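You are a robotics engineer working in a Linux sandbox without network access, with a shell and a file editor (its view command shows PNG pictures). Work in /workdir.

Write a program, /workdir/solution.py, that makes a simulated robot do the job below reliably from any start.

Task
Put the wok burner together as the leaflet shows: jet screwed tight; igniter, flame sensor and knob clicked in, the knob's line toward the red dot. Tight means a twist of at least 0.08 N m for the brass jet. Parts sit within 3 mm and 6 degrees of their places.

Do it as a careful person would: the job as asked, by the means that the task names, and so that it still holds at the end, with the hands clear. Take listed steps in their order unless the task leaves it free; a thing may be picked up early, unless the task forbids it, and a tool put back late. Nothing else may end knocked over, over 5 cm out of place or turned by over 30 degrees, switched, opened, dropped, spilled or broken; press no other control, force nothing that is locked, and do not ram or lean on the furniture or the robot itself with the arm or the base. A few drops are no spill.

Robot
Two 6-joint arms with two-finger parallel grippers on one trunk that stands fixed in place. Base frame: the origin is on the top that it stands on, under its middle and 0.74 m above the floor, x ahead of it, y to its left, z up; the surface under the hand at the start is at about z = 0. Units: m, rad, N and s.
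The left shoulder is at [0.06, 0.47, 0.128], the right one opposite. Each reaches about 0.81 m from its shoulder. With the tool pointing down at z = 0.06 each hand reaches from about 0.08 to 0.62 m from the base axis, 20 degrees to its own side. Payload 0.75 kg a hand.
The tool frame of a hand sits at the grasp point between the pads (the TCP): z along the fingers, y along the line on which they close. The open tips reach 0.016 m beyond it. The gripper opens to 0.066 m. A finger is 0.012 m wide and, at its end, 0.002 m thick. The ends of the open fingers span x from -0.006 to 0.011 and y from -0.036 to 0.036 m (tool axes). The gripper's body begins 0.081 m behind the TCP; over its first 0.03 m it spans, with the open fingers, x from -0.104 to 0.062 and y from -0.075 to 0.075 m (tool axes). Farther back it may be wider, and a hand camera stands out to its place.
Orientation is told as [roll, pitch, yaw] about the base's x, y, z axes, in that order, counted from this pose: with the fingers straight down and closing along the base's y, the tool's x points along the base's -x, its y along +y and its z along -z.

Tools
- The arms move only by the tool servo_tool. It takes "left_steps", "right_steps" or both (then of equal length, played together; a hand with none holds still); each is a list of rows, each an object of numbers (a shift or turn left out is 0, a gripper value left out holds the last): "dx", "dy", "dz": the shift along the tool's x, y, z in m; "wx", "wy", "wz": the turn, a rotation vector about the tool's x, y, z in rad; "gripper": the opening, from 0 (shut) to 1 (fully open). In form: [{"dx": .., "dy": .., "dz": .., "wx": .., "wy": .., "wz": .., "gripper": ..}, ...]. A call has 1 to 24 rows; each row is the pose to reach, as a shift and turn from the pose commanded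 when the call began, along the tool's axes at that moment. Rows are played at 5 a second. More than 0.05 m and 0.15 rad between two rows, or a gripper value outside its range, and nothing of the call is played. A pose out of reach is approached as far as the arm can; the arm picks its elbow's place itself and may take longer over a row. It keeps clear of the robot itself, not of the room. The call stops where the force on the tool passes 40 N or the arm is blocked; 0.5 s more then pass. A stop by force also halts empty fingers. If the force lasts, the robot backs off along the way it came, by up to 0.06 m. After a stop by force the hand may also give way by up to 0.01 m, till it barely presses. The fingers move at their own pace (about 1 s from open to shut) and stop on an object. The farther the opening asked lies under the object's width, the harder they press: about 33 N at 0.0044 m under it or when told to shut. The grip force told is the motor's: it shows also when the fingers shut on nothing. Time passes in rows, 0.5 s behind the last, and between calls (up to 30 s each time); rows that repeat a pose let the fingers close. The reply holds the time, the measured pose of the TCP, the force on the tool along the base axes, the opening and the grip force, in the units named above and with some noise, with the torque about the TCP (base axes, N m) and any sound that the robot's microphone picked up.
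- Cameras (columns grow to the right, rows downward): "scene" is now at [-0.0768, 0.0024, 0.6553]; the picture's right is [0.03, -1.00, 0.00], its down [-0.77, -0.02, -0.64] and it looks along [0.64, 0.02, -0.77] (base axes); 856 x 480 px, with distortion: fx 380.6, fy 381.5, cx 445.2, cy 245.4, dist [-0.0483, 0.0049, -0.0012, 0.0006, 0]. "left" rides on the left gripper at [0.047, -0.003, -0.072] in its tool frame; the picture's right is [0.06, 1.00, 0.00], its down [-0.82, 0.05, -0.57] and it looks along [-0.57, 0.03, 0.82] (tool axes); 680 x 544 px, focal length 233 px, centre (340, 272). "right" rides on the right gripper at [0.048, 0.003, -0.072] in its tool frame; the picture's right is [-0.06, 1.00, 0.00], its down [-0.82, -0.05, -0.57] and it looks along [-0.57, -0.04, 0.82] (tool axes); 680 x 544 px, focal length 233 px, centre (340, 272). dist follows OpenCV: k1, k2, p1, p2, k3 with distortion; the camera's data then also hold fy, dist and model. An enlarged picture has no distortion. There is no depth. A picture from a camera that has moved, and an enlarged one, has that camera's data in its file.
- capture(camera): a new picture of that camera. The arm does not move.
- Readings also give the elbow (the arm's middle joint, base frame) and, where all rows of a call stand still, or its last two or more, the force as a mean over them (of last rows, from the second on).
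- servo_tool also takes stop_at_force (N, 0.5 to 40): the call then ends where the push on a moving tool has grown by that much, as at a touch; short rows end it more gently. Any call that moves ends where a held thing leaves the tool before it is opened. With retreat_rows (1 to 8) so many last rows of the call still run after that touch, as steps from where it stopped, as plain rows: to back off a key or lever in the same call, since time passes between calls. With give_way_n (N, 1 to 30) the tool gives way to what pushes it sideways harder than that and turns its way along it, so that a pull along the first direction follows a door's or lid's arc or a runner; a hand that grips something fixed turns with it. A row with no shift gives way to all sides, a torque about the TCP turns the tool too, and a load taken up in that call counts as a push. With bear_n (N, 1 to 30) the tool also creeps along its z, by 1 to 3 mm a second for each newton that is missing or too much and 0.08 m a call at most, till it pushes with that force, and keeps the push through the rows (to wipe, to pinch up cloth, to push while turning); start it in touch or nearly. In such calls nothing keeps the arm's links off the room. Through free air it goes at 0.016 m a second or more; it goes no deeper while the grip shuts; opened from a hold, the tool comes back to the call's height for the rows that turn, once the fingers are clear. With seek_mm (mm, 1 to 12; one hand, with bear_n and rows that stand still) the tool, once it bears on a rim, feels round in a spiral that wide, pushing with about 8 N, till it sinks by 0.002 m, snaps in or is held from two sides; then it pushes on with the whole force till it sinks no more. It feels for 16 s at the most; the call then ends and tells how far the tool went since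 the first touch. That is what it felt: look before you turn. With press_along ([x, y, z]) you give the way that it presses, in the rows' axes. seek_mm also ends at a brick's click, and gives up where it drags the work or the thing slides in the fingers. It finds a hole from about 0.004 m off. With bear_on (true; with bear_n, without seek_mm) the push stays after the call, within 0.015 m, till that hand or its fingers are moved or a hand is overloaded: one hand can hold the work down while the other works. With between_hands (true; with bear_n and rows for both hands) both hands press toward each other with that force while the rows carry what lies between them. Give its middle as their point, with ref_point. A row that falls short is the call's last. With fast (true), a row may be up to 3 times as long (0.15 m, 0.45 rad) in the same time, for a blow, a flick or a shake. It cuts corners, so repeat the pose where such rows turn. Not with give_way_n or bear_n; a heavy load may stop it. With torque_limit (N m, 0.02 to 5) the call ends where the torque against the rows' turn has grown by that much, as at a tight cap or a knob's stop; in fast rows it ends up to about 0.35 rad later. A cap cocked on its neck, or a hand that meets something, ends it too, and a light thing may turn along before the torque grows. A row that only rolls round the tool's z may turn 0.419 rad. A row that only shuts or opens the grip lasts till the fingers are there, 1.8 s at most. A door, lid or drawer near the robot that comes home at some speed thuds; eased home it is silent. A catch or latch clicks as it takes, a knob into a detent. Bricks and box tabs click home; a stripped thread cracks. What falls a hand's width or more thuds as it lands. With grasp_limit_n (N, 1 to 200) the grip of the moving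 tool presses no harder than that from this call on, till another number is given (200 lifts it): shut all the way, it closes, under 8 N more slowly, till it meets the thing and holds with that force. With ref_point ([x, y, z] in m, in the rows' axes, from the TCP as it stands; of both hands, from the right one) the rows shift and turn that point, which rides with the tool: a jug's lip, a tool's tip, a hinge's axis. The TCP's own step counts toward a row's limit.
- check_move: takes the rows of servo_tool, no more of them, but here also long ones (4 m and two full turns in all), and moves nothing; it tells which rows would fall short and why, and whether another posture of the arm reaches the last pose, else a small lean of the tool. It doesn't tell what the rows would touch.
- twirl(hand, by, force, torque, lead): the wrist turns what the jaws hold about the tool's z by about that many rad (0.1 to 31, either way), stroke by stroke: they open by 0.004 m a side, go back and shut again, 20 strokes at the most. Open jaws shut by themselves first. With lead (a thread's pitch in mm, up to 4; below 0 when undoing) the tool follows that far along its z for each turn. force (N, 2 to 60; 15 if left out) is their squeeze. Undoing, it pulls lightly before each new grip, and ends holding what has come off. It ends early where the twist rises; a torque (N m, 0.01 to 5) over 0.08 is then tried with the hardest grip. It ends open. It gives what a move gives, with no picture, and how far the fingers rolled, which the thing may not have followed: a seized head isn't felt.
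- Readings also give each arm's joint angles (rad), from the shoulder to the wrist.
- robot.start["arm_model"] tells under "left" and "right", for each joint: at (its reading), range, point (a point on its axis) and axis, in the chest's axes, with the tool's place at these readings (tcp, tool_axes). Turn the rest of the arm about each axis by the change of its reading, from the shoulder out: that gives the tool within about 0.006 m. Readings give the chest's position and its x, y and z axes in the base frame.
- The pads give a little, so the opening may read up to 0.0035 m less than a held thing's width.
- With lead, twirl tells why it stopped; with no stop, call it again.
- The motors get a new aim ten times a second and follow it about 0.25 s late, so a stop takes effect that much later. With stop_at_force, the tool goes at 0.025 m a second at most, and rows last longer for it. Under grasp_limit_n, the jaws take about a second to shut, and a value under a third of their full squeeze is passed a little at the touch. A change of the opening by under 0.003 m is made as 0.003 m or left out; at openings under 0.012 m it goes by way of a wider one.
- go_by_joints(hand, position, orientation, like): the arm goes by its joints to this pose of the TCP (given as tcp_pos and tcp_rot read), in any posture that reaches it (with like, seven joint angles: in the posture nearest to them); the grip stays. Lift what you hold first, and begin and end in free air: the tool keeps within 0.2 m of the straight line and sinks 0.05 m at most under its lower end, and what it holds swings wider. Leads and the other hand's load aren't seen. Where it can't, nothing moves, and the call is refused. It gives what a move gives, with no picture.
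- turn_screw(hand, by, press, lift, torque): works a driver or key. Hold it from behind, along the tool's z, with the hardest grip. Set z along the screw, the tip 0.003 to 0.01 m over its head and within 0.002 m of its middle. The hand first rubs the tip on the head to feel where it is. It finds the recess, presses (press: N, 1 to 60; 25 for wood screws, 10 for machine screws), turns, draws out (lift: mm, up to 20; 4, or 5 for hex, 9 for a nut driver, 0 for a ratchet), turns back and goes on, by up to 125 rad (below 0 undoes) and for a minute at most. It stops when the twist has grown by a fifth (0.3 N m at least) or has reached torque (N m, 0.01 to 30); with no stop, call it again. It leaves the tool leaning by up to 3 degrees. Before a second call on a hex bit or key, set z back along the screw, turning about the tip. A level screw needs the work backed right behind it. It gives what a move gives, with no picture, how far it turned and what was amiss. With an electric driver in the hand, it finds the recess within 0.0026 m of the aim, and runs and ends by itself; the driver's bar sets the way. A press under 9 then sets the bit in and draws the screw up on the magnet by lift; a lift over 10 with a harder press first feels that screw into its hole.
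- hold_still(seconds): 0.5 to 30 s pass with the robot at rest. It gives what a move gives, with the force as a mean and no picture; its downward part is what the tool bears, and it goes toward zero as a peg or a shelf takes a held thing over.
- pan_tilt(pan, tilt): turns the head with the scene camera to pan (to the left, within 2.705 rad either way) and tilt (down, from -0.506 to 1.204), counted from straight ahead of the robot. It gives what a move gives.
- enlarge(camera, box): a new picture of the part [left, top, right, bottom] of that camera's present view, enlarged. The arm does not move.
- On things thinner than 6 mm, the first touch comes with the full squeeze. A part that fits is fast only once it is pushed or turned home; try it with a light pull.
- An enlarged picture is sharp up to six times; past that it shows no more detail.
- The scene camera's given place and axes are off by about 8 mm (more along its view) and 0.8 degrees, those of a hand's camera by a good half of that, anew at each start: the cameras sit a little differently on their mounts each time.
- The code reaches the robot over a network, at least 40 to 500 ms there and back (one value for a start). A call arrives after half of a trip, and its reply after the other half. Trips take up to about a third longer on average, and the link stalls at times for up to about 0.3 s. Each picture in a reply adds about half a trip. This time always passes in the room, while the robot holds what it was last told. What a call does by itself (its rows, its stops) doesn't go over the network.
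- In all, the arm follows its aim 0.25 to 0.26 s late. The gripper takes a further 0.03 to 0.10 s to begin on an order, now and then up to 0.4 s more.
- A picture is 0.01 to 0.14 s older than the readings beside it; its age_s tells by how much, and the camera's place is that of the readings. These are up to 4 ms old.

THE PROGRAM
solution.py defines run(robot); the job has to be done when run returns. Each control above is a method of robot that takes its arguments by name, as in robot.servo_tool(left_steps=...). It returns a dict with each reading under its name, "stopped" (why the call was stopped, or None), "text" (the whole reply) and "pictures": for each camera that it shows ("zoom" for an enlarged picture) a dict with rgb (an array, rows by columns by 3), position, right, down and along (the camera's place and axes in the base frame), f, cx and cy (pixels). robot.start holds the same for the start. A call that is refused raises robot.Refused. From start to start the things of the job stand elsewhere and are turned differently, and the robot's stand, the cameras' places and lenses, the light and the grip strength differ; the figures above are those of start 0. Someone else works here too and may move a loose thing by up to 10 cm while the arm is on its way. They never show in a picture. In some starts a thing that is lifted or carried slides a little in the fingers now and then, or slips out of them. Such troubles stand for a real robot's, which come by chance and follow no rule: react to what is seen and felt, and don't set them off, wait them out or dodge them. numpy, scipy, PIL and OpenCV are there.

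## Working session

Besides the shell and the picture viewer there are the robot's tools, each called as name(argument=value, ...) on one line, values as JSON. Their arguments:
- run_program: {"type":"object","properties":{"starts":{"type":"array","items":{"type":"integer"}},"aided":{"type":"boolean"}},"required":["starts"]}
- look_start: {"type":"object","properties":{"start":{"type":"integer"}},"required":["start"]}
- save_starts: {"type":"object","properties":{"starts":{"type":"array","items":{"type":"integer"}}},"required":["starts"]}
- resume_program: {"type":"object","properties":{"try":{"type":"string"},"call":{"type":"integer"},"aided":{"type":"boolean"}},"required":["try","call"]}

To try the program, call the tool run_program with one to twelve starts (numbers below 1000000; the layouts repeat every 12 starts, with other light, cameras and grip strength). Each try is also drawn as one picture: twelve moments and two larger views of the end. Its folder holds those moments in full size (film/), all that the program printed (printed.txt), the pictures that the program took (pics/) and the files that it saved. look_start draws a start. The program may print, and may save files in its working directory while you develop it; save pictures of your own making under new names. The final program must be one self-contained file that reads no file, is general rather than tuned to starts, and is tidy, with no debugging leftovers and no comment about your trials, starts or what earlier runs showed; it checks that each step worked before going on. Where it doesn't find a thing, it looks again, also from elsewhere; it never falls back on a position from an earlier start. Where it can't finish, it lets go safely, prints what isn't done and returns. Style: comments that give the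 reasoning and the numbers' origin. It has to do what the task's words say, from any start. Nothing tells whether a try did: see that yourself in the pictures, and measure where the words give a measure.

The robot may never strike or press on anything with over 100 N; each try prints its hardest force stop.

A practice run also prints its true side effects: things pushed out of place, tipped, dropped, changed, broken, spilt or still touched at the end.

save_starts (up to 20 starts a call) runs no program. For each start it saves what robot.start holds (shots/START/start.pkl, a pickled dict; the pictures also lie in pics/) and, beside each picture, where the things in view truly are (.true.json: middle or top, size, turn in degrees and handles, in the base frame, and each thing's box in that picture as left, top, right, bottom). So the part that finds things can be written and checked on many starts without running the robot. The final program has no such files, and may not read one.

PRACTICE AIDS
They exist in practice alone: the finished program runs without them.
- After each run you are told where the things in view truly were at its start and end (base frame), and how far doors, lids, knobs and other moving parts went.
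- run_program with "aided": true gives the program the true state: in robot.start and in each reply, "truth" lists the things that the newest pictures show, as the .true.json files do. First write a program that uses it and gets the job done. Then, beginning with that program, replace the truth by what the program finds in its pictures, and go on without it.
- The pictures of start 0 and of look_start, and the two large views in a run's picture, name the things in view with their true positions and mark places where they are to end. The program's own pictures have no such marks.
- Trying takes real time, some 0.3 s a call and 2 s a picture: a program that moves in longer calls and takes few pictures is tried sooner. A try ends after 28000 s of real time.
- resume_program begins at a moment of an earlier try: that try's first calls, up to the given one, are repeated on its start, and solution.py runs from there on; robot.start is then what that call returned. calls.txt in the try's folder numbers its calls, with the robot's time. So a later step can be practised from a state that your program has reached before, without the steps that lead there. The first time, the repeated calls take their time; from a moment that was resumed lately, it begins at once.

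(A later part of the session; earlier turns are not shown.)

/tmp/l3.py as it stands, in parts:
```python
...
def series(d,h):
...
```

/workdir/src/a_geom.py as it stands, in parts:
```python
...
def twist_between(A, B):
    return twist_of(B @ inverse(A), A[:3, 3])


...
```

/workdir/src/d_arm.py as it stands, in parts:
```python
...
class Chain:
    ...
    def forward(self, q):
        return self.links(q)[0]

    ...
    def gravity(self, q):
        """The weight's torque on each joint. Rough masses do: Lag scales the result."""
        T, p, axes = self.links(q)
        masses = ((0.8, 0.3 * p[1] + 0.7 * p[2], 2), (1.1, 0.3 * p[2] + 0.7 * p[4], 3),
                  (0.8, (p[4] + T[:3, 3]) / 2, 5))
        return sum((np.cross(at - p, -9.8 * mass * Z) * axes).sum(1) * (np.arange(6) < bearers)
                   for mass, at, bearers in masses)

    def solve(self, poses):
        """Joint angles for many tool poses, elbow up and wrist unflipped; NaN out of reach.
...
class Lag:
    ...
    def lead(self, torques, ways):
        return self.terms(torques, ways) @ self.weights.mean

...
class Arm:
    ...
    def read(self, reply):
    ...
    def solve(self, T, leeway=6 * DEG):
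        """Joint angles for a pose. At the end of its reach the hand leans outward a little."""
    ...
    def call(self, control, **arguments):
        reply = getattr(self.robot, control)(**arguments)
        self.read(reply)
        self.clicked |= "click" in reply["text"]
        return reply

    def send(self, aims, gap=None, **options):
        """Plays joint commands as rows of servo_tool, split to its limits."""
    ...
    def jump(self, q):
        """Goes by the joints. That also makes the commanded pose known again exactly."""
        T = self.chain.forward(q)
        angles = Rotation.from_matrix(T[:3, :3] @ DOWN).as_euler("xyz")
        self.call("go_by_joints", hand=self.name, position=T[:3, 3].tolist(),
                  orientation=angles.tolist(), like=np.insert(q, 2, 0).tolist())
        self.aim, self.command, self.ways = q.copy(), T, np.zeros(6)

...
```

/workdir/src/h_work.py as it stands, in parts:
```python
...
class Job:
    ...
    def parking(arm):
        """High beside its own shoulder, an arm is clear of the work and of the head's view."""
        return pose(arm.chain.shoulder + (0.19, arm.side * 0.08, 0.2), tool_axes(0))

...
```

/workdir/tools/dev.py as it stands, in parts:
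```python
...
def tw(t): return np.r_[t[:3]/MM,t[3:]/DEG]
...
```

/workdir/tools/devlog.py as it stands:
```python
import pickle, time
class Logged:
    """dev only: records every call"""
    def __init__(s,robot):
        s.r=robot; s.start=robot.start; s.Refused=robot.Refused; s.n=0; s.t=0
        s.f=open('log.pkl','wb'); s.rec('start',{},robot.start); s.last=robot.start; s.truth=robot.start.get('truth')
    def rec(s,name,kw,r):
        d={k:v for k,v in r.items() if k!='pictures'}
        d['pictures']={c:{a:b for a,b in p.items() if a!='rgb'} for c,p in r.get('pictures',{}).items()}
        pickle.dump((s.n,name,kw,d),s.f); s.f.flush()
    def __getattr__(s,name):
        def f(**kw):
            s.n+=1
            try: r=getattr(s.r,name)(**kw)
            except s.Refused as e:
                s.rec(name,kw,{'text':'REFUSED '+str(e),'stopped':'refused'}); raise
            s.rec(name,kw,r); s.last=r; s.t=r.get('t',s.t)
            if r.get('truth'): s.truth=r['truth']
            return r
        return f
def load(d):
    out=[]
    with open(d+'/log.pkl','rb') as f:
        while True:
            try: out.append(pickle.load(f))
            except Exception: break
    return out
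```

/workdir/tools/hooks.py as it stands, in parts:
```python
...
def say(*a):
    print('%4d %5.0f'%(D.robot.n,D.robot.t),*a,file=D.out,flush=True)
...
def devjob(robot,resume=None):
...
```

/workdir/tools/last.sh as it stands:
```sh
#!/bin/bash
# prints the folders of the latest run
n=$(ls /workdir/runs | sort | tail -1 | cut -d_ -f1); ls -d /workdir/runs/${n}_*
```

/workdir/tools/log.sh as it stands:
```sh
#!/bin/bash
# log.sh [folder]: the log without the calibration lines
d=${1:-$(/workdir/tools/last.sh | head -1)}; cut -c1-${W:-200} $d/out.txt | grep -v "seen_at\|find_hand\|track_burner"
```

```bash
cd /workdir && cat > /tmp/l4.py <<'E'
__name__='x'
exec(open('/tmp/l3.py').read())
S=[]
for d,h in (('runs/015_start127','left'),('runs/015_start120','left'),('runs/015_start125','left')):
    S=series(d,h)
    W=np.array([-np.linalg.solve(s['J'].T,s['tau']) for s in S])
    def maps(J,kind):
        Jp,Jr=J[:3],J[3:]
        P=np.linalg.pinv(Jp.T)
        if kind=='full': return np.linalg.inv(J.T)
        if kind=='sep': return np.r_[P,np.linalg.pinv(Jr.T)]
        if kind=='res': return np.r_[P,np.linalg.pinv(Jr.T)@(np.eye(6)-Jp.T@P)]
        if kind.startswith('damp'): return np.linalg.solve(J@J.T+float(kind[4:])**2*np.eye(6),J)
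    for kind in ('full','sep','res','damp0.01','damp0.03','damp0.05','damp0.1'):
      for rows in (slice(0,3),slice(3,6)):
        A=np.vstack([-(maps(s['J'],kind)@np.hstack([np.diag(s['a']-s['q']),np.diag(s['g']),np.eye(6)]))[rows] for s in S]); y=W[:,rows].ravel()
        w=np.linalg.lstsq(A,y,rcond=1e-6)[0]
        print(d,kind,rows.start,'sd %.2f res %.2f'%(y.std(),(A@w-y).std()),w[:6].round(),w[6:12].round(1))
E
python3 /tmp/l4.py
```

```text
runs/015_start127 full 0 sd 4.56 res 3.23 [ -39.   51.   75. -567.  -33.   82.] [-0.   0.2 -1.4 -3.3 -4.4 -0. ]
runs/015_start127 full 3 sd 0.14 res 0.08 [-15. -11.   7.   5.  -1.   2.] [ 0.   0.1 -0.1  0.4  0.1  0. ]
runs/015_start127 sep 0 sd 4.56 res 2.88 [-15.  84. 376.  56. 328.   0.] [ 0.  -0.  -5.4  7.1  6.6 -0. ]
runs/015_start127 sep 3 sd 0.14 res 0.08 [  4. -29. -27.   4.   1.  -1.] [-0.  -0.1  0.1 -0.3 -1.2 -0. ]
runs/015_start127 res 0 sd 4.56 res 2.88 [-15.  84. 376.  56. 328.   0.] [ 0.  -0.  -5.4  7.1  6.6 -0. ]
runs/015_start127 res 3 sd 0.14 res 0.10 [ -8. -52. 103.   6.   8.  11.] [-0.  -0.4 -5.6 -1.1 -4.8  0. ]
runs/015_start127 damp0.01 0 sd 4.56 res 3.23 [ -39.   51.   75. -572.  -33.   82.] [-0.   0.2 -1.4 -3.4 -4.4 -0. ]
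runs/015_start127 damp0.01 3 sd 0.14 res 0.08 [-15. -11.   7.   5.  -1.   2.] [-0.   0.1 -0.1  0.6  0.2 -0. ]
runs/015_start127 damp0.03 0 sd 4.56 res 3.22 [ -38.   55.   81. -609.  -32.   79.] [ 0.   0.2 -1.7 -3.8 -4.4 -0. ]
runs/015_start127 damp0.03 3 sd 0.14 res 0.08 [-14. -12.   8.   5.  -2.   3.] [-0.   0.3 -0.   2.   1.1  0. ]
runs/015_start127 damp0.05 0 sd 4.56 res 3.21 [ -36.   63.   92. -686.  -29.   75.] [-0.   0.2 -2.2 -5.  -4.5  0. ]
runs/015_start127 damp0.05 3 sd 0.14 res 0.08 [-15. -14.  11.   5.  -4.   3.] [ 0.   0.5 -0.   2.7  1.6  0. ]
runs/015_start127 damp0.1 0 sd 4.56 res 3.18 [  -28.    91.   138. -1075.   -17.    55.] [ -0.    0.2  -4.1 -11.3  -4.3  -0. ]
runs/015_start127 damp0.1 3 sd 0.14 res 0.08 [-20. -20.  22.   6.  -4.   5.] [ 0.   0.1 -0.9  0.7  0.   0. ]
runs/015_start120 full 0 sd 4.60 res 3.64 [ 93. 112.  87. 207. -79. -25.] [-0.   0.3  2.1  7.6 -1.3  0. ]
runs/015_start120 full 3 sd 0.14 res 0.12 [-22.  -4.  -1.   1.   6.   2.] [ 0.   1.5  2.6  7.9  8.  -0. ]
runs/015_start120 sep 0 sd 4.60 res 3.79 [ 77.  60. 320. 186. 255.   0.] [ 0.  -0.1 -7.7 14.7 10.9  0. ]
runs/015_start120 sep 3 sd 0.14 res 0.12 [ 1. -7.  4.  5. 31. 11.] [ 0.   0.  -4.9 -0.3  3.9 -0. ]
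runs/015_start120 res 0 sd 4.60 res 3.79 [ 77.  60. 320. 186. 255.   0.] [ 0.  -0.1 -7.7 14.7 10.9  0. ]
runs/015_start120 res 3 sd 0.14 res 0.12 [-25. -33.  23.   4. 132.  12.] [ 0.   4.7 13.4 24.6 26.2  0. ]
runs/015_start120 damp0.01 0 sd 4.60 res 3.64 [ 93. 112.  87. 206. -80. -25.] [-0.   0.3  2.1  7.6 -1.2 -0. ]
runs/015_start120 damp0.01 3 sd 0.14 res 0.12 [-22.  -4.  -1.   1.   6.   2.] [-0.   1.5  2.5  7.7  7.8  0. ]
runs/015_start120 damp0.03 0 sd 4.60 res 3.64 [ 96. 117.  92. 201. -85. -25.] [ 0.   0.3  2.2  7.5 -1.1 -0. ]
runs/015_start120 damp0.03 3 sd 0.14 res 0.12 [-19.  -5.  -2.   2.   7.   3.] [-0.   1.1  2.   5.6  5.8 -0. ]
runs/015_start120 damp0.05 0 sd 4.60 res 3.65 [101. 124. 103. 197. -95. -25.] [ 0.   0.4  2.3  7.7 -0.9  0. ]
runs/015_start120 damp0.05 3 sd 0.14 res 0.12 [-16.  -6.  -3.   3.   7.   4.] [-0.   0.6  1.4  2.8  3.5 -0. ]
runs/015_start120 damp0.1 0 sd 4.60 res 3.70 [ 120.  148.  146.  252. -122.  -25.] [ 0.   0.4  2.8 10.1 -0.2  0. ]
runs/015_start120 damp0.1 3 sd 0.14 res 0.12 [-9. -9. -4.  4.  9.  4.] [0.  0.2 2.3 0.7 1.8 0. ]
runs/015_start125 full 0 sd 4.58 res 4.22 [   23.    16.    63. -2288.   -51.    14.] [  0.    0.2  -1.3 -43.8  -3.    0. ]
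runs/015_start125 full 3 sd 0.14 res 0.12 [-6. -9.  5.  2.  2.  5.] [-0.   0.2  1.1  0.9  1.5 -0. ]
runs/015_start125 sep 0 sd 4.58 res 3.83 [-56.  79. 315. 136. 204.   0.] [ 0.   0.2 -3.2  7.1  9.5  0. ]
runs/015_start125 sep 3 sd 0.14 res 0.12 [  1. -22. -36.   5.   6.  10.] [-0.  -0.  -2.6 -0.2  0.4 -0. ]
runs/015_start125 res 0 sd 4.58 res 3.83 [-56.  79. 315. 136. 204.   0.] [ 0.   0.2 -3.2  7.1  9.5  0. ]
runs/015_start125 res 3 sd 0.14 res 0.12 [ -30. -125.  145.    5.   45.   14.] [ 0.  -1.4  8.1 -8.5  0.3  0. ]
runs/015_start125 damp0.01 0 sd 4.58 res 4.22 [   23.    16.    64. -2311.   -51.    14.] [ -0.    0.2  -1.3 -44.3  -3.1  -0. ]
runs/015_start125 damp0.01 3 sd 0.14 res 0.12 [-6. -9.  5.  2.  2.  5.] [0.  0.2 1.1 1.1 1.7 0. ]
runs/015_start125 damp0.03 0 sd 4.58 res 4.21 [   23.    19.    69. -2474.   -50.    12.] [ -0.    0.2  -1.5 -47.4  -3.5   0. ]
runs/015_start125 damp0.03 3 sd 0.14 res 0.12 [ -4. -10.   6.   1.   2.   5.] [ 0.   0.4  1.5  2.   2.6 -0. ]
runs/015_start125 damp0.05 0 sd 4.58 res 4.19 [   24.    25.    80. -2694.   -46.     8.] [ -0.    0.2  -1.9 -51.5  -4.2   0. ]
runs/015_start125 damp0.05 3 sd 0.14 res 0.12 [ -6. -11.   8.   1.   2.   6.] [-0.   0.4  1.8  1.9  2.5  0. ]
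runs/015_start125 damp0.1 0 sd 4.58 res 4.12 [   32.    48.   122. -2430.   -11.    -2.] [ -0.    0.2  -2.9 -44.6  -4.6   0. ]
runs/015_start125 damp0.1 3 sd 0.14 res 0.12 [-16. -18.  21.   2.   2.   6.] [0.  0.2 2.5 0.7 1.7 0. ]
```

```bash
cd /workdir && cat > solution.py <<'E'
exec(open('/workdir/tools/dev.py').read()); exec(open('/workdir/tools/hooks.py').read())
def run(robot):
    job=devjob(robot); arm,other=job.arms
    other.jump(other.solve(job.parking(other)))
    goal=np.array([.8,.45,1.15,.39,1.45,-1.53]); arm.jump(goal)
    w=np.array([-1,1,1,1,-1,1.]); g=arm.chain.gravity(goal); out=[]
    A=goal+arm.lag.lead(g,w)
    for kind in 'ABCDE':
        for k in range(8):
            r=RUN_UP*(1 if kind=='A' else 2.5); B=goal-w*r+arm.lag.lead(g,-w)
            if kind=='A': arm.send([B,B,A-w*r/2,A,A])
            if kind=='B': arm.send([B,B,B,A-w*r*.6,A-w*r*.3,A,A])
            if kind=='C': arm.send([B,B,B,A,A,A])
            if kind=='D': arm.jump(B); arm.jump(A)
            if kind=='E': arm.send([B,B,B]+[A-w*r*s for s in np.linspace(1,0,12)]+[A])
            q=arm.q.copy(); rep=arm.reply; arm.call('hold_still',seconds=1.0)
            out.append((kind,q-goal,arm.q-goal,rep['left_ft_force'],rep['t']))
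            say(kind,(1e3*(q-goal)).round(1),(1e3*(arm.q-q)).round(1),tw(twist_between(arm.chain.forward(goal),arm.chain.forward(q))).round(1),rep['left_ft_force'],rep['left_torque'],arm.reply['left_ft_force'])
E
```

```text
(no output)
```

run_program(starts=[127,120], aided=true)

```text
start 127: the program ran to its end; ended at 152 s after 90 calls; force stops 0; side effects: none; picture: runs/016_start127/film.png
truly, at the start (base frame, m): grey mixing tube middle [0.174, 0.269, 0.008], turned -121.0 degrees; grey burner head middle [0.447, 0.259, 0.019], turned -96.0 degrees; large brass flame ring middle [0.475, 0.446, 0.014], turned 164.0 degrees; black cover ring middle [0.298, 0.418, 0.013], turned 139.0 degrees; small brass crown middle [0.352, -0.369, 0.016], turned 149.0 degrees; black centre disc middle [0.295, -0.168, 0.014], turned -172.0 degrees; black pan support arm middle [0.432, -0.147, 0.046], turned -6.0 degrees; black pan support arm middle [0.426, -0.206, 0.046], turned -6.0 degrees; black pan support arm middle [0.42, -0.266, 0.046], turned -6.0 degrees; black pan support arm middle [0.414, -0.326, 0.046], turned -6.0 degrees; green bezel middle [0.289, -0.319, 0.018], turned -96.0 degrees; brass jet middle [0.148, -0.121, 0.004], turned 115.0 degrees; white igniter middle [0.272, -0.229, 0.013], turned 5.0 degrees; copper flame sensor middle [0.174, -0.278, 0.013], turned 139.0 degrees; black control knob middle [0.134, -0.221, 0.006], turned 69.0 degrees; steel burner base middle [0.355, 0.052, 0.039], turned -96.0 degrees
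truly, at the end (base frame, m): grey mixing tube middle [0.174, 0.269, 0.008], turned -121.0 degrees; grey burner head middle [0.447, 0.259, 0.019], turned -96.0 degrees; large brass flame ring middle [0.475, 0.446, 0.014], turned 164.0 degrees; black cover ring middle [0.298, 0.418, 0.013], turned 139.0 degrees; small brass crown middle [0.352, -0.369, 0.016], turned 149.0 degrees; black centre disc middle [0.295, -0.168, 0.014], turned -172.0 degrees; black pan support arm middle [0.432, -0.147, 0.046], turned -6.0 degrees; black pan support arm middle [0.426, -0.206, 0.046], turned -6.0 degrees; black pan support arm middle [0.42, -0.266, 0.046], turned -6.0 degrees; black pan support arm middle [0.414, -0.326, 0.046], turned -6.0 degrees; green bezel middle [0.289, -0.319, 0.018], turned -96.0 degrees; brass jet middle [0.148, -0.121, 0.004], turned 115.0 degrees; white igniter middle [0.272, -0.229, 0.013], turned 5.0 degrees; copper flame sensor middle [0.174, -0.278, 0.013], turned 139.0 degrees; black control knob middle [0.134, -0.221, 0.006], turned 69.0 degrees; steel burner base middle [0.355, 0.052, 0.039], turned -96.0 degrees

start 120: the program ran to its end; ended at 160 s after 90 calls; force stops 0; side effects: none; picture: runs/016_start120/film.png
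truly, at the start (base frame, m): grey mixing tube middle [0.274, 0.262, 0.017], turned -40.0 degrees; grey burner head middle [0.428, 0.256, 0.016], turned -93.0 degrees; large brass flame ring middle [0.423, 0.433, 0.01], turned 141.0 degrees; black cover ring middle [0.249, 0.425, 0.01], turned 109.0 degrees; small brass crown middle [0.303, -0.154, 0.013], turned -93.0 degrees; black centre disc middle [0.299, -0.239, 0.011], turned -93.0 degrees; black pan support arm middle [0.433, -0.15, 0.043], turned -3.0 degrees; black pan support arm middle [0.431, -0.21, 0.043], turned -3.0 degrees; black pan support arm middle [0.428, -0.27, 0.043], turned -3.0 degrees; black pan support arm middle [0.425, -0.33, 0.043], turned -3.0 degrees; green bezel middle [0.3, -0.329, 0.014], turned -93.0 degrees; brass jet middle [0.201, -0.178, 0.012], turned -89.0 degrees; white igniter middle [0.247, -0.155, 0.01], turned -96.0 degrees; copper flame sensor middle [0.18, -0.39, 0.002], turned -96.0 degrees; black control knob middle [0.135, -0.27, 0.003], turned 133.0 degrees; steel burner base middle [0.347, 0.044, 0.036], turned -93.0 degrees
truly, at the end (base frame, m): grey mixing tube middle [0.274, 0.262, 0.017], turned -40.0 degrees; grey burner head middle [0.428, 0.256, 0.016], turned -93.0 degrees; large brass flame ring middle [0.423, 0.433, 0.01], turned 141.0 degrees; black cover ring middle [0.249, 0.425, 0.01], turned 109.0 degrees; small brass crown middle [0.303, -0.154, 0.013], turned -93.0 degrees; black centre disc middle [0.299, -0.239, 0.011], turned -93.0 degrees; black pan support arm middle [0.433, -0.15, 0.043], turned -3.0 degrees; black pan support arm middle [0.431, -0.21, 0.043], turned -3.0 degrees; black pan support arm middle [0.428, -0.27,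 0.043], turned -3.0 degrees; black pan support arm middle [0.425, -0.33, 0.043], turned -3.0 degrees; green bezel middle [0.3, -0.329, 0.014], turned -93.0 degrees; brass jet middle [0.201, -0.178, 0.012], turned -89.0 degrees; white igniter middle [0.247, -0.155, 0.01], turned -96.0 degrees; copper flame sensor middle [0.18, -0.39, 0.002], turned -96.0 degrees; black control knob middle [0.135, -0.27, 0.003], turned 133.0 degrees; steel burner base middle [0.347, 0.044, 0.036], turned -93.0 degrees
```

```bash
cd /workdir && for d in $(tools/last.sh); do echo $d; tools/log.sh $d; done
```

```text
/workdir/runs/016_start120
   4     8 A [-0.1  2.   0.1 -0.7  0.1  1. ] [ 0.   0.1  0.1 -0.  -0.   0. ] [ 0.2  0.1 -1.1  0.1  0.1  0.1] [-2.0, 1.5, 2.2] [0.15, 0.01, -0.09] [-1.5, 1.6, 2.6]
   6    11 A [ 1.8  1.7 -2.8 -2.7  0.3  1. ] [0. 0. 0. 0. 0. 0.] [ 0.  -0.6 -0.2  0.1 -0.1 -0.1] [1.0, -1.3, 3.9] [0.27, 0.15, -0.12] [0.6, -1.9, 3.9]
   8    15 A [-0.1  0.5  0.3  1.3 -0.9  1. ] [-0.  0.  0. -0.  0.  2.] [-0.  -0.2 -0.2 -0.   0.1  0.1] [0.9, -0.5, 3.4] [0.18, 0.09, -0.1] [2.0, -0.7, 4.3]
  10    18 A [ 0.8  2.1 -0.1 -3.1  1.9 -1. ] [0. 0. 0. 0. 0. 0.] [-0.1  0.3 -1.3  0.3  0.  -0.1] [-1.4, 1.3, 1.7] [0.28, 0.11, -0.14] [-0.9, 1.7, 3.1]
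  12    21 A [-1.2 -0.8 -0.3 -1.  -1.4  1. ] [-0.9  0.1  0.2  0.   0.1  0. ] [ 0.9  0.3  0.4 -0.  -0.1  0.2] [2.5, -2.6, 4.0] [0.26, 0.1, -0.14] [2.2, -2.5, 4.4]
  14    24 A [-2.1 -0.7  0.4  3.9 -0.8 -2. ] [0. 0. 0. 0. 0. 0.] [ 0.4  0.1  0.5 -0.2  0.1  0. ] [-0.1, -1.6, 3.2] [0.19, 0.03, -0.12] [0.0, -0.1, 3.3]
  16    28 A [ 0.7 -0.3 -3.4 -3.   1.8  1. ] [0. 0. 0. 0. 0. 0.] [ 0.3 -0.1  1.   0.  -0.2 -0. ] [1.6, -2.0, 4.9] [0.29, 0.12, -0.12] [1.3, -2.2, 4.7]
  18    31 A [-0.7 -1.4  1.1  1.3 -1.6 -1. ] [ 0.1 -0.   0.1  0.   0.1  0. ] [ 0.2  0.   0.5 -0.1 -0.   0. ] [1.4, -2.4, 4.3] [0.26, 0.13, -0.15] [1.7, -2.3, 4.2]
  20    35 B [-1.9 -3.3  3.9  1.1 -4.9 -2. ] [0. 0. 0. 0. 0. 1.] [ 0.7  0.4  0.6 -0.2 -0.2  0.1] [0.9, -1.9, 4.3] [0.19, 0.11, -0.08] [1.9, -1.4, 3.8]
  22    38 B [-2.5 -0.8 -0.3  3.9 -1.4 -4. ] [0. 0. 0. 0. 0. 0.] [ 0.7  0.1  0.8 -0.3 -0.  -0. ] [2.0, -1.4, 5.7] [0.25, 0.12, -0.16] [1.3, -1.8, 5.3]
  24    42 B [-1.7  1.4 -3.6  1.2 -0.2 -1. ] [ 0.1  0.4  0.5 -0.1 -0.7  0. ] [ 1.1 -0.2  0.6 -0.2 -0.1  0.1] [0.6, -1.2, 4.9] [0.27, 0.08, -0.11] [1.9, -2.6, 4.1]
  26    46 B [ 0.7  1.5 -5.  -4.1  2.2  5. ] [ 0.   0.1  0.1 -0.  -0.   0. ] [ 0.6 -0.1  0.5  0.2 -0.1  0.2] [1.7, -1.9, 5.9] [0.3, 0.1, -0.09] [1.4, -2.3, 4.4]
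  28    50 B [-0.8 -1.   0.4  1.   0.4 -1. ] [0. 0. 0. 0. 0. 0.] [ 0.1  0.3  0.4 -0.1  0.  -0. ] [1.3, -1.5, 5.4] [0.23, 0.1, -0.11] [1.5, -1.0, 4.3]
  30    53 B [ 0.  -1.4 -0.1  1.4 -2.9 -1. ] [0. 0. 0. 0. 0. 0.] [ 0.2 -0.5  0.9 -0.2 -0.1  0. ] [0.9, -2.4, 4.8] [0.21, 0.11, -0.13] [1.9, -2.2, 5.0]
  32    57 B [-0.9  0.3 -2.8  1.   0.   1. ] [ 0.2  0.7  0.8  0.1 -1.5  0. ] [ 0.6 -0.3  0.8 -0.1 -0.   0.1] [1.8, -2.0, 5.7] [0.24, 0.07, -0.15] [2.2, -2.2, 5.5]
  34    61 B [ 1.2  0.6 -2.5 -3.1  0.2  5. ] [-0.7  0.3  0.1  1.7 -0.1  0. ] [ 0.2 -0.3  0.3  0.1 -0.1  0.2] [-1.5, 1.2, 2.6] [0.13, 0.0, -0.11] [-0.6, 1.5, 2.5]
  36    64 C [ 0.8 -2.9  5.1 -3.1 -7.   1. ] [0. 0. 0. 0. 0. 0.] [ 0.3  0.  -0.3 -0.  -0.3  0.2] [2.1, -2.4, 4.6] [0.28, 0.09, -0.15] [2.1, -1.9, 4.4]
  38    68 C [-0.5 -4.8  6.9  3.2 -5.1 -1. ] [0. 0. 0. 0. 0. 0.] [-0.6  0.2  0.5 -0.2  0.   0.1] [2.0, -2.3, 5.8] [0.3, 0.1, -0.11] [1.7, -1.8, 5.3]
  40    71 C [ -1.8  -6.8  15.6   3.1 -10.4  -2. ] [0. 0. 0. 0. 0. 0.] [-0.5  1.1 -1.2 -0.2  0.1  0.2] [-3.4, 1.9, 1.1] [-0.04, -0.16, 0.01] [-2.2, 1.2, 0.5]
  42    74 C [-1.1 -7.  11.4  2.9 -6.7 -4. ] [0. 0. 0. 0. 0. 0.] [-0.7  0.9  0.2 -0.2 -0.   0. ] [2.2, -2.2, 5.3] [0.27, 0.12, -0.16] [2.0, -2.3, 5.1]
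  44    78 C [ 0.5 -3.1  3.5 -1.1 -3.4  1. ] [0. 0. 0. 0. 0. 0.] [-0.1  0.2  0.4 -0.1 -0.1  0.1] [0.1, -1.7, 4.7] [0.25, 0.05, -0.14] [-0.6, -0.3, 3.2]
  46    81 C [-1.8 -4.4  7.4  1.  -7.9 -1. ] [ 0.   0.1  0.1 -0.  -0.   0. ] [ 0.6  0.5  0.1 -0.2 -0.2  0.2] [0.1, -0.8, 2.6] [0.08, -0.08, 0.0] [0.4, -1.1, 2.7]
  48    85 C [-2.5 -0.2  1.4  2.9 -1.4 -1. ] [0. 0. 0. 0. 0. 0.] [ 0.6  0.4 -0.1 -0.1  0.1  0.1] [1.2, -2.1, 4.6] [0.25, 0.12, -0.12] [1.2, -2.2, 4.7]
  50    88 C [-1.5 -4.5  7.  -1.2 -7.3 -2. ] [ 0.1 -0.1  0.1  0.   0.1  0. ] [ 0.8  0.7  0.1 -0.1 -0.3  0.1] [1.9, -1.2, 4.1] [0.24, 0.08, -0.14] [2.7, -2.2, 4.7]
  53    92 D [-0.9 -1.1 -2.6  1.   0.4  1. ] [ 0.1  1.   1.1  2.  -0.9  0. ] [ 0.5 -0.1  1.4 -0.2 -0.1  0.1] [2.5, -1.9, 6.1] [0.23, 0.1, -0.09] [2.3, -2.9, 4.6]
  56    95 D [ 0.9 -4.5  2.3 -3.1 -3.   1. ] [-0.5 -0.4  2.8  1.8 -2.   0. ] [ 0.   0.2  1.4 -0.1 -0.3  0.1] [1.8, -1.6, 5.1] [0.23, 0.11, -0.1] [1.3, -1.7, 4.5]
  59    99 D [-0.5 -2.9  0.7  1.1 -2.5 -1. ] [-0.3 -0.3  3.3  2.  -2.4  0. ] [ 0.2 -0.1  1.3 -0.2 -0.2  0. ] [1.8, -2.1, 4.7] [0.24, 0.13, -0.14] [2.2, -2.7, 5.8]
  62   102 D [-0.7 -3.7  1.9  1.1 -2.7 -1. ] [ 0.6  0.9  0.2  0.1 -0.3  0. ] [ 0.2  0.1  1.4 -0.2 -0.1  0.1] [1.4, -2.9, 4.6] [0.24, 0.08, -0.14] [1.4, -2.0, 4.6]
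  65   106 D [ 0.9 -0.7 -2.8 -3.1 -1.   1. ] [-1.1  4.2  4.   2.5 -0.5  2. ] [ 0.5 -0.4  1.  -0.  -0.3  0. ] [-0.6, -0.3, 2.5] [0.13, -0.03, -0.05] [2.7, -3.1, 5.0]
  68   109 D [-0.3 -3.7  2.   1.3 -2.6 -1. ] [-0.3  0.5  2.1  1.8 -2.2  0. ] [-0.1 -0.   1.4 -0.2 -0.1  0. ] [2.1, -2.5, 5.7] [0.26, 0.08, -0.13] [1.8, -2.0, 4.6]
  71   113 D [ 1.5  2.  -6.8 -3.9  4.2  3. ] [-0.7  1.   2.2  0.7 -0.4  0. ] [ 0.3 -0.4  0.8  0.1 -0.1 -0. ] [-1.0, 1.0, 3.6] [0.15, 0.04, -0.07] [2.4, -2.6, 4.1]
  74   116 D [ 0.6  2.2 -9.9 -4.2  7.   1. ] [0.  2.1 0.1 1.  0.  0. ] [ 0.7 -0.1  1.6  0.1 -0.2 -0.1] [2.1, -1.5, 4.3] [0.23, 0.11, -0.15] [1.0, -1.0, 3.8]
  76   122 E [ 0.7  0.3  4.  -1.1 -3.2  3. ] [0. 0. 0. 0. 0. 0.] [-0.2  0.  -1.5  0.1  0.1  0.2] [-4.5, 4.0, -1.0] [-0.03, -0.06, 0.02] [-4.5, 5.0, -0.5]
  78   127 E [ 0.7 -0.1  3.9 -3.1 -3.   1. ] [ 0.   0.3  0.1 -0.  -0.   0. ] [ 0.   0.3 -1.4  0.2 -0.1  0.1] [-3.7, 3.4, 1.9] [0.13, -0.05, -0.03] [-3.5, 3.2, 0.7]
  80   133 E [ 1.  -0.1 -0.  -4.  -3.   5. ] [0. 0. 0. 0. 0. 0.] [ 0.5 -0.2 -0.2  0.1 -0.2  0.3] [3.2, -2.8, 4.6] [0.23, 0.15, -0.17] [2.1, -3.4, 4.8]
  82   138 E [ 2.3 -0.  -2.1 -6.2 -1.   5. ] [0. 0. 0. 0. 0. 0.] [ 0.3 -0.3  0.2  0.2 -0.3  0.1] [2.7, -2.2, 4.4] [0.22, 0.16, -0.11] [1.1, -1.7, 4.2]
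  84   144 E [ 0.3  1.1  3.1  0.9 -3.3  3. ] [0. 0. 0. 0. 0. 0.] [-0.2 -0.3 -1.5  0.1  0.1  0.2] [-5.7, 4.9, 0.0] [-0.05, -0.09, 0.0] [-4.7, 4.3, -0.6]
  86   149 E [ 0.8 -0.4 -2.3 -3.  -1.  -1. ] [0. 0. 0. 0. 0. 0.] [ 0.5 -0.3  0.7 -0.  -0.3 -0.1] [1.8, -1.2, 4.1] [0.25, 0.13, -0.16] [1.8, -1.4, 3.3]
  88   155 E [-0.2 -0.2  0.   1.3  0.2  1. ] [0. 0. 0. 0. 0. 0.] [-0.1 -0.1  0.2 -0.   0.1  0.1] [0.5, -0.5, 3.7] [0.28, 0.1, -0.11] [-0.3, -0.5, 3.5]
  90   160 E [ 0.8 -0.7  5.7 -1.2 -6.5  3. ] [0. 0. 0. 0. 0. 0.] [-0.  -0.2 -1.4  0.  -0.   0.3] [-4.9, 3.5, -0.9] [-0.04, -0.13, 0.02] [-5.3, 4.5, -0.5]
/workdir/runs/016_start127
   4     8 A [-0.3 -0.8 -3.4 -0.6  4.1  1. ] [0. 0. 0. 0. 0. 0.] [ 0.   0.3  1.4  0.  -0.  -0. ] [2.3, -2.1, 4.6] [0.27, 0.11, -0.1] [1.1, -1.7, 3.1]
   6    11 A [ 1.  -3.7  9.2  1.  -4.5 -2. ] [0. 0. 0. 0. 0. 0.] [-1.3  0.4 -0.9 -0.   0.1 -0.1] [2.4, -2.0, 4.7] [0.27, 0.1, -0.12] [2.1, -2.7, 4.9]
   8    14 A [ 2.1 -1.6  7.1  1.4 -6.6 -1. ] [0. 0. 0. 0. 0. 0.] [-1.1 -0.6 -1.2 -0.1  0.  -0. ] [1.1, -2.1, 4.6] [0.26, 0.11, -0.11] [0.6, -1.1, 4.0]
  10    17 A [ 3.2  1.8 12.5 -1.  -9.5 -1. ] [0.1 0.1 0.2 0.  0.1 0. ] [-1.4 -0.4 -4.8  0.3  0.2 -0. ] [-6.6, 5.7, -0.8] [-0.02, -0.2, 0.03] [-5.2, 5.2, -0.9]
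  12    20 A [ 0.1  3.1 -9.   1.4  4.5  1. ] [0. 0. 0. 0. 0. 0.] [ 0.4 -1.   1.4 -0.1  0.  -0.1] [1.5, -0.3, 3.3] [0.26, 0.1, -0.1] [1.1, -1.2, 5.3]
  14    23 A [-2.3  3.6 -6.3  2.8  0.8 -1. ] [0. 0. 0. 0. 0. 0.] [ 1.5 -0.6  0.4 -0.2  0.   0.1] [1.3, -1.1, 5.0] [0.29, 0.11, -0.08] [1.4, -0.7, 4.3]
  16    26 A [-2.  -4.  -0.1  1.1  4.4 -1. ] [0. 0. 0. 0. 0. 0.] [-0.1  1.2  2.1 -0.1  0.  -0. ] [-0.3, -2.0, 4.9] [0.2, 0.1, -0.11] [0.8, -1.2, 4.3]
  18    30 A [ -1.6 -10.1   9.1   1.1  -2.8   1. ] [ 0.   0.1  0.1 -0.  -0.   0. ] [-0.7  1.6  2.3 -0.2 -0.1  0.2] [1.2, -1.3, 4.8] [0.26, 0.13, -0.1] [2.0, -1.5, 4.9]
  20    33 B [ 3.4 -2.6 -1.2 -3.   0.6  5. ] [-0.6  1.1 -0.2  1.9  0.3  0. ] [-1.  -0.6  1.5  0.  -0.2  0.1] [0.5, -0.4, 3.7] [0.16, 0.02, -0.05] [-0.3, -1.1, 3.9]
  22    36 B [ 1.  -8.9 10.9 -2.9 -6.6 -4. ] [ 0.   0.1  0.1 -0.  -0.   0. ] [-0.9  1.   0.9 -0.1 -0.4 -0.1] [1.5, -1.9, 3.9] [0.28, 0.12, -0.15] [0.7, -1.0, 4.4]
  24    40 B [-0.1 -0.6 -3.5 -2.5  1.9  1. ] [0. 0. 0. 0. 0. 0.] [ 0.5  0.1  1.2  0.  -0.2  0. ] [1.4, -2.1, 5.1] [0.26, 0.12, -0.13] [1.0, -1.4, 4.1]
  26    44 B [ 3.   4.2 -8.8 -4.   2.1  3. ] [0. 0. 0. 0. 0. 0.] [ 0.3 -1.4  0.3  0.1 -0.2 -0.1] [0.8, -1.9, 4.2] [0.24, 0.07, -0.15] [1.6, -0.8, 4.9]
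  28    47 B [ 2.7 -3.3  4.5 -0.5 -6.3  1. ] [0. 0. 0. 0. 0. 0.] [-0.8 -0.8  0.3 -0.2 -0.2  0. ] [1.5, -1.0, 4.8] [0.25, 0.08, -0.17] [0.5, -1.3, 5.4]
  30    50 B [ 1.5  2.6 -9.6 -0.9  6.1  6. ] [ 0.   0.1  0.1 -0.  -0.   0. ] [ 0.  -0.9  1.6  0.   0.   0.1] [2.7, -1.7, 4.6] [0.21, 0.1, -0.11] [1.3, -2.2, 4.3]
  32    54 B [ 1.5 -1.7  3.9  1.2 -4.8  3. ] [0. 0. 0. 0. 0. 0.] [-0.7 -0.6 -0.2 -0.1  0.   0.2] [1.3, -1.0, 5.8] [0.26, 0.14, -0.14] [-0.2, -1.4, 4.5]
  34    57 B [ 2.5 -3.8  7.3  0.8 -6.3  1. ] [0. 0. 0. 0. 0. 0.] [-1.4 -0.6 -0.2 -0.1 -0.   0. ] [1.5, -1.7, 4.8] [0.26, 0.09, -0.11] [0.9, -0.5, 4.7]
  36    61 C [-0.  -0.6  0.4 -2.7 -2.3  1. ] [0. 0. 0. 0. 0. 0.] [ 0.6  0.1 -0.   0.  -0.2  0.1] [1.7, -1.5, 3.7] [0.25, 0.09, -0.09] [0.7, -1.3, 4.1]
  38    64 C [ -4.4  10.8 -15.5   0.8   6.5  -1. ] [0. 0. 0. 0. 0. 0.] [ 3.2 -0.4 -0.6  0.   0.1  0.1] [-2.7, 2.0, 2.0] [0.08, -0.11, -0.03] [-2.6, 2.3, 1.3]
  40    67 C [ -3.3 -11.   20.9   1.3 -11.6  -4. ] [ 0.1  0.2 -0.   0.  -0.1  0. ] [-0.3  2.5 -0.8 -0.1 -0.1  0.2] [0.8, -1.3, 4.8] [0.27, 0.1, -0.11] [0.3, -1.7, 4.5]
  42    71 C [ 1.2 -4.9  8.9 -2.9 -3.2  1. ] [0. 0. 0. 0. 0. 0.] [-1.   1.  -0.6  0.2 -0.1  0. ] [1.5, -1.9, 5.6] [0.24, 0.12, -0.17] [0.9, -1.6, 3.8]
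  44    74 C [ -3.8 -10.3  14.5   1.   -4.4  -4. ] [ 0.   0.1  0.1 -0.  -0.   0. ] [-0.2  2.8  0.7 -0.1 -0.   0.1] [1.6, -2.2, 4.6] [0.19, 0.18, -0.11] [2.1, -3.2, 3.8]
  46    77 C [-2.1 -2.9  0.4 -1.1  4.3  3. ] [-1.5 -0.1  1.6  0.3 -0.3  0. ] [0.2 1.5 1.1 0.1 0.1 0.2] [1.7, -1.5, 5.1] [0.24, 0.08, -0.13] [1.0, -1.8, 4.5]
  48    80 C [-6.8  4.1 -9.7  1.4  6.2 -1. ] [ 0.   0.1  0.1 -0.  -0.   0. ] [ 3.2  1.2  1.  -0.1  0.   0.2] [1.5, -1.3, 4.8] [0.27, 0.07, -0.11] [0.6, -1.6, 4.1]
  50    84 C [-5.1 -4.7  2.5 -0.8  2.3 -1. ] [ 0.   0.1  0.1 -0.  -0.   0. ] [ 1.4  2.5  1.5  0.  -0.1  0.2] [1.3, -1.1, 4.1] [0.23, 0.11, -0.13] [0.9, -0.2, 4.4]
  53    87 D [-0.5 -5.8  4.2  1.2 -6.4 -1. ] [ 0.1  8.2  0.4 -0.1  3.7  4. ] [ 0.2 -0.1  1.8 -0.4 -0.3  0.1] [1.4, -0.7, 4.7] [0.29, 0.08, -0.13] [-8.8, 7.1, -2.9]
  56    90 D [ 0.1  0.6 -6.4 -0.7  6.2 -1. ] [ 0.3  1.6 -0.4  0.2 -0.2  0. ] [ 0.1  0.   1.6  0.  -0.1 -0.2] [1.2, -1.6, 5.0] [0.26, 0.07, -0.13] [0.8, -1.1, 4.8]
  59    93 D [-0.4 -1.1 -2.2 -0.7 -0.1 -2. ] [-0.6  0.5  2.3  2.1 -0.5  0. ] [ 0.5 -0.1  1.2 -0.1 -0.2 -0.1] [1.2, -1.9, 4.8] [0.23, 0.12, -0.1] [1.4, -1.4, 4.7]
  62    96 D [ 1.   0.1 -4.9 -3.   4.  -2. ] [ 0.1  1.7  0.5  2.  -1.4  0. ] [ 0.1 -0.   1.2  0.  -0.2 -0.3] [1.3, -1.7, 4.4] [0.22, 0.11, -0.13] [1.7, -1.6, 4.5]
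  65   100 D [ 0.8 -0.5 -4.7 -3.1  2.5  1. ] [ 0.1  0.7  0.2 -0.  -0.2  2. ] [ 0.3 -0.1  1.5  0.  -0.2 -0.1] [1.5, -2.0, 5.8] [0.21, 0.06, -0.09] [1.6, -1.5, 4.7]
  68   103 D [ 0.9 -2.1 -3.2 -3.9  2.4  5. ] [ 0.2  0.6  1.8 -0.1 -1.6  0. ] [ 0.1  0.2  1.7  0.1 -0.2  0.2] [0.9, -1.1, 4.3] [0.22, 0.12, -0.17] [1.8, -1.4, 4.5]
  71   106 D [-0.  -1.3 -3.1 -0.6  0.1  3. ] [-0.3  1.9  0.2  1.8 -1.3  0. ] [ 0.4 -0.3  1.6 -0.1 -0.1  0.2] [2.0, -1.1, 3.8] [0.23, 0.07, -0.1] [2.1, -1.2, 3.7]
  74   109 D [ 0.1 -3.7  0.4  1.3 -2.2 -1. ] [-0.2  2.  -0.3 -0.  -0.3  2. ] [-0.1 -0.3  1.9 -0.3 -0.2 -0. ] [0.6, -0.9, 4.6] [0.22, 0.1, -0.11] [0.2, -0.7, 4.3]
  76   114 E [-1.7  1.8 -1.8  3.1  0.3 -1. ] [0. 0. 0. 0. 0. 0.] [ 0.5 -0.2 -0.1 -0.1  0.1  0. ] [-1.8, 1.7, 2.5] [0.13, 0.14, -0.1] [-1.5, 0.5, 2.7]
  78   120 E [-0.2 -1.7  0.1  1.3 -2.5  1. ] [0. 0. 0. 0. 0. 0.] [ 0.2 -0.4  1.  -0.2 -0.1  0.1] [1.0, -1.8, 4.8] [0.25, 0.1, -0.11] [1.3, -2.1, 4.8]
  80   125 E [-0.2 -0.9 -0.  -0.7 -2.5  1. ] [0. 0. 0. 0. 0. 0.] [ 0.5 -0.2  0.5 -0.1 -0.1  0.1] [-0.1, -1.3, 3.6] [0.15, 0.09, -0.03] [-0.1, -0.3, 3.9]
  82   130 E [-0.5 -0.6 -2.7  3.2 -0.4 -1. ] [0. 0. 0. 0. 0. 0.] [ 0.2 -0.7  1.4 -0.3 -0.  -0. ] [1.3, -0.8, 4.4] [0.17, 0.15, -0.11] [1.4, -0.5, 5.1]
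  84   136 E [-2.5  1.1  0.   3.9 -2.5  1. ] [0. 0. 0. 0. 0. 0.] [ 0.9 -0.1 -0.2 -0.2  0.1  0.3] [2.1, -1.0, 4.1] [0.14, 0.16, -0.13] [0.0, -0.4, 4.0]
  86   141 E [-0.7  0.1  0.1  3.1 -1.   1. ] [0. 0. 0. 0. 0. 0.] [ 0.  -0.3  0.1 -0.1  0.1  0.1] [2.2, -2.5, 4.5] [0.24, 0.08, -0.15] [2.3, -2.3, 4.8]
  88   146 E [-1.5  5.5 -2.5  1.1  0.8 -1. ] [0. 0. 0. 0. 0. 0.] [ 0.9 -0.1 -1.9  0.1  0.2  0. ] [0.1, 1.2, 2.5] [0.17, 0.09, -0.09] [-0.8, 0.9, 2.6]
  90   152 E [-0.3 -2.7  5.8  3.1 -6.4 -1. ] [0. 0. 0. 0. 0. 0.] [-0.2 -0.3 -0.1 -0.3 -0.   0.1] [1.3, -2.3, 3.8] [0.29, 0.06, -0.12] [2.0, -1.5, 4.9]
```

```bash
cd /workdir && cat > solution.py <<'E'
exec(open('/workdir/tools/dev.py').read()); exec(open('/workdir/tools/hooks.py').read())
def run(robot):
    job=devjob(robot); arm,other=job.arms
    other.jump(other.solve(job.parking(other)))
    goal=np.array([.8,.45,1.15,.39,1.45,-1.53]); arm.jump(goal)
    w=np.array([-1,1,1,1,-1,1.]); g=arm.chain.gravity(goal)
    A=goal+arm.lag.lead(g,w); r=RUN_UP*2.5; B=goal-w*r+arm.lag.lead(g,-w)
    for kind,ss in dict(C=[0,0],F=[.6,.36,.2,.1,.04,0],G=[.5,.2,.06,.02,.005,0],H=[.3,.003,.002,.001,0],I=[.3,.02,0],J=[.5,.25],K=[1,.8,.6,.45,.33,.23,.15,.09,.04,0],L=[.004,.003,.002,.001,0]).items():
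        out=[]
        for k in range(14):
            arm.send([B,B]+[A-w*r*s for s in ss])
            if kind=='J': arm.jump(A); arm.call('hold_still',seconds=.5)
            out.append(np.r_[1e3*(arm.q-goal),tw(twist_between(arm.chain.forward(goal),arm.chain.forward(arm.q)))[:3]])
        say(kind,'mean',np.mean(out,0).round(1),'sd',np.std(out,0).round(2))
E
```

```text
(no output)
```

run_program(starts=[127], aided=true)

```text
start 127: the program ran to its end; ended at 246 s after 142 calls; force stops 0; side effects: none; picture: runs/017_start127/film.png
truly, at the start (base frame, m): grey mixing tube middle [0.174, 0.269, 0.008], turned -121.0 degrees; grey burner head middle [0.447, 0.259, 0.019], turned -96.0 degrees; large brass flame ring middle [0.475, 0.446, 0.014], turned 164.0 degrees; black cover ring middle [0.298, 0.418, 0.013], turned 139.0 degrees; small brass crown middle [0.352, -0.369, 0.016], turned 149.0 degrees; black centre disc middle [0.295, -0.168, 0.014], turned -172.0 degrees; black pan support arm middle [0.432, -0.147, 0.046], turned -6.0 degrees; black pan support arm middle [0.426, -0.206, 0.046], turned -6.0 degrees; black pan support arm middle [0.42, -0.266, 0.046], turned -6.0 degrees; black pan support arm middle [0.414, -0.326, 0.046], turned -6.0 degrees; green bezel middle [0.289, -0.319, 0.018], turned -96.0 degrees; brass jet middle [0.148, -0.121, 0.004], turned 115.0 degrees; white igniter middle [0.272, -0.229, 0.013], turned 5.0 degrees; copper flame sensor middle [0.174, -0.278, 0.013], turned 139.0 degrees; black control knob middle [0.134, -0.221, 0.006], turned 69.0 degrees; steel burner base middle [0.355, 0.052, 0.039], turned -96.0 degrees
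truly, at the end (base frame, m): grey mixing tube middle [0.174, 0.269, 0.008], turned -121.0 degrees; grey burner head middle [0.447, 0.259, 0.019], turned -96.0 degrees; large brass flame ring middle [0.475, 0.446, 0.014], turned 164.0 degrees; black cover ring middle [0.298, 0.418, 0.013], turned 139.0 degrees; small brass crown middle [0.352, -0.369, 0.016], turned 149.0 degrees; black centre disc middle [0.295, -0.168, 0.014], turned -172.0 degrees; black pan support arm middle [0.432, -0.147, 0.046], turned -6.0 degrees; black pan support arm middle [0.426, -0.206, 0.046], turned -6.0 degrees; black pan support arm middle [0.42, -0.266, 0.046], turned -6.0 degrees; black pan support arm middle [0.414, -0.326, 0.046], turned -6.0 degrees; green bezel middle [0.289, -0.319, 0.018], turned -96.0 degrees; brass jet middle [0.148, -0.121, 0.004], turned 115.0 degrees; white igniter middle [0.272, -0.229, 0.013], turned 5.0 degrees; copper flame sensor middle [0.174, -0.278, 0.013], turned 139.0 degrees; black control knob middle [0.134, -0.221, 0.006], turned 69.0 degrees; steel burner base middle [0.355, 0.052, 0.039], turned -96.0 degrees
```

```bash
cd /workdir && for d in $(tools/last.sh); do echo $d; tools/log.sh $d; done
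```

```text
/workdir/runs/017_start127
  16    24 C mean [ 2.5 -5.2  6.4 -1.6 -4.   0.9 -1.3  0.   0.5] sd [ 2.46  6.02 11.26  1.75  8.12  4.16  1.05  1.24  2.25]
  30    54 F mean [-0.3  0.9 -0.2 -0.5 -0.7 -0.1  0.3 -0.  -0.4] sd [1.45 3.   4.63 1.66 2.67 1.41 0.75 0.57 0.86]
  44    84 G mean [ 0.1  1.4 -1.5 -1.   0.9  2.1  0.2 -0.  -0.3] sd [1.75 3.22 5.66 1.69 4.13 1.94 0.74 0.63 0.66]
  58   111 H mean [-0.1  0.7 -1.  -0.6 -0.2  1.3  0.3 -0.1 -0.1] sd [1.56 4.35 5.22 1.91 3.49 1.83 0.88 0.87 1.34]
  72   133 I mean [-0.6 -1.8  2.3 -0.8 -2.2 -1.   0.3  0.4  0.1] sd [0.87 3.7  7.37 1.7  5.28 3.84 0.64 0.57 1.06]
 114   177 J mean [-0.4  0.8  1.1 -0.5 -1.3  2.   0.3  0.1 -0.8] sd [1.47 3.33 3.52 1.67 3.61 3.18 0.49 0.68 1.53]
 128   218 K mean [ 0.4  1.   1.  -0.7 -1.8  0.   0.1 -0.2 -0.8] sd [1.07 2.75 3.15 1.89 2.4  2.67 0.46 0.41 1.26]
 142   246 L mean [ 0.1  1.3  0.4 -1.1 -1.1  1.6  0.3 -0.  -0.9] sd [3.34 5.33 7.41 2.08 4.74 3.11 1.36 1.61 1.7 ]
```

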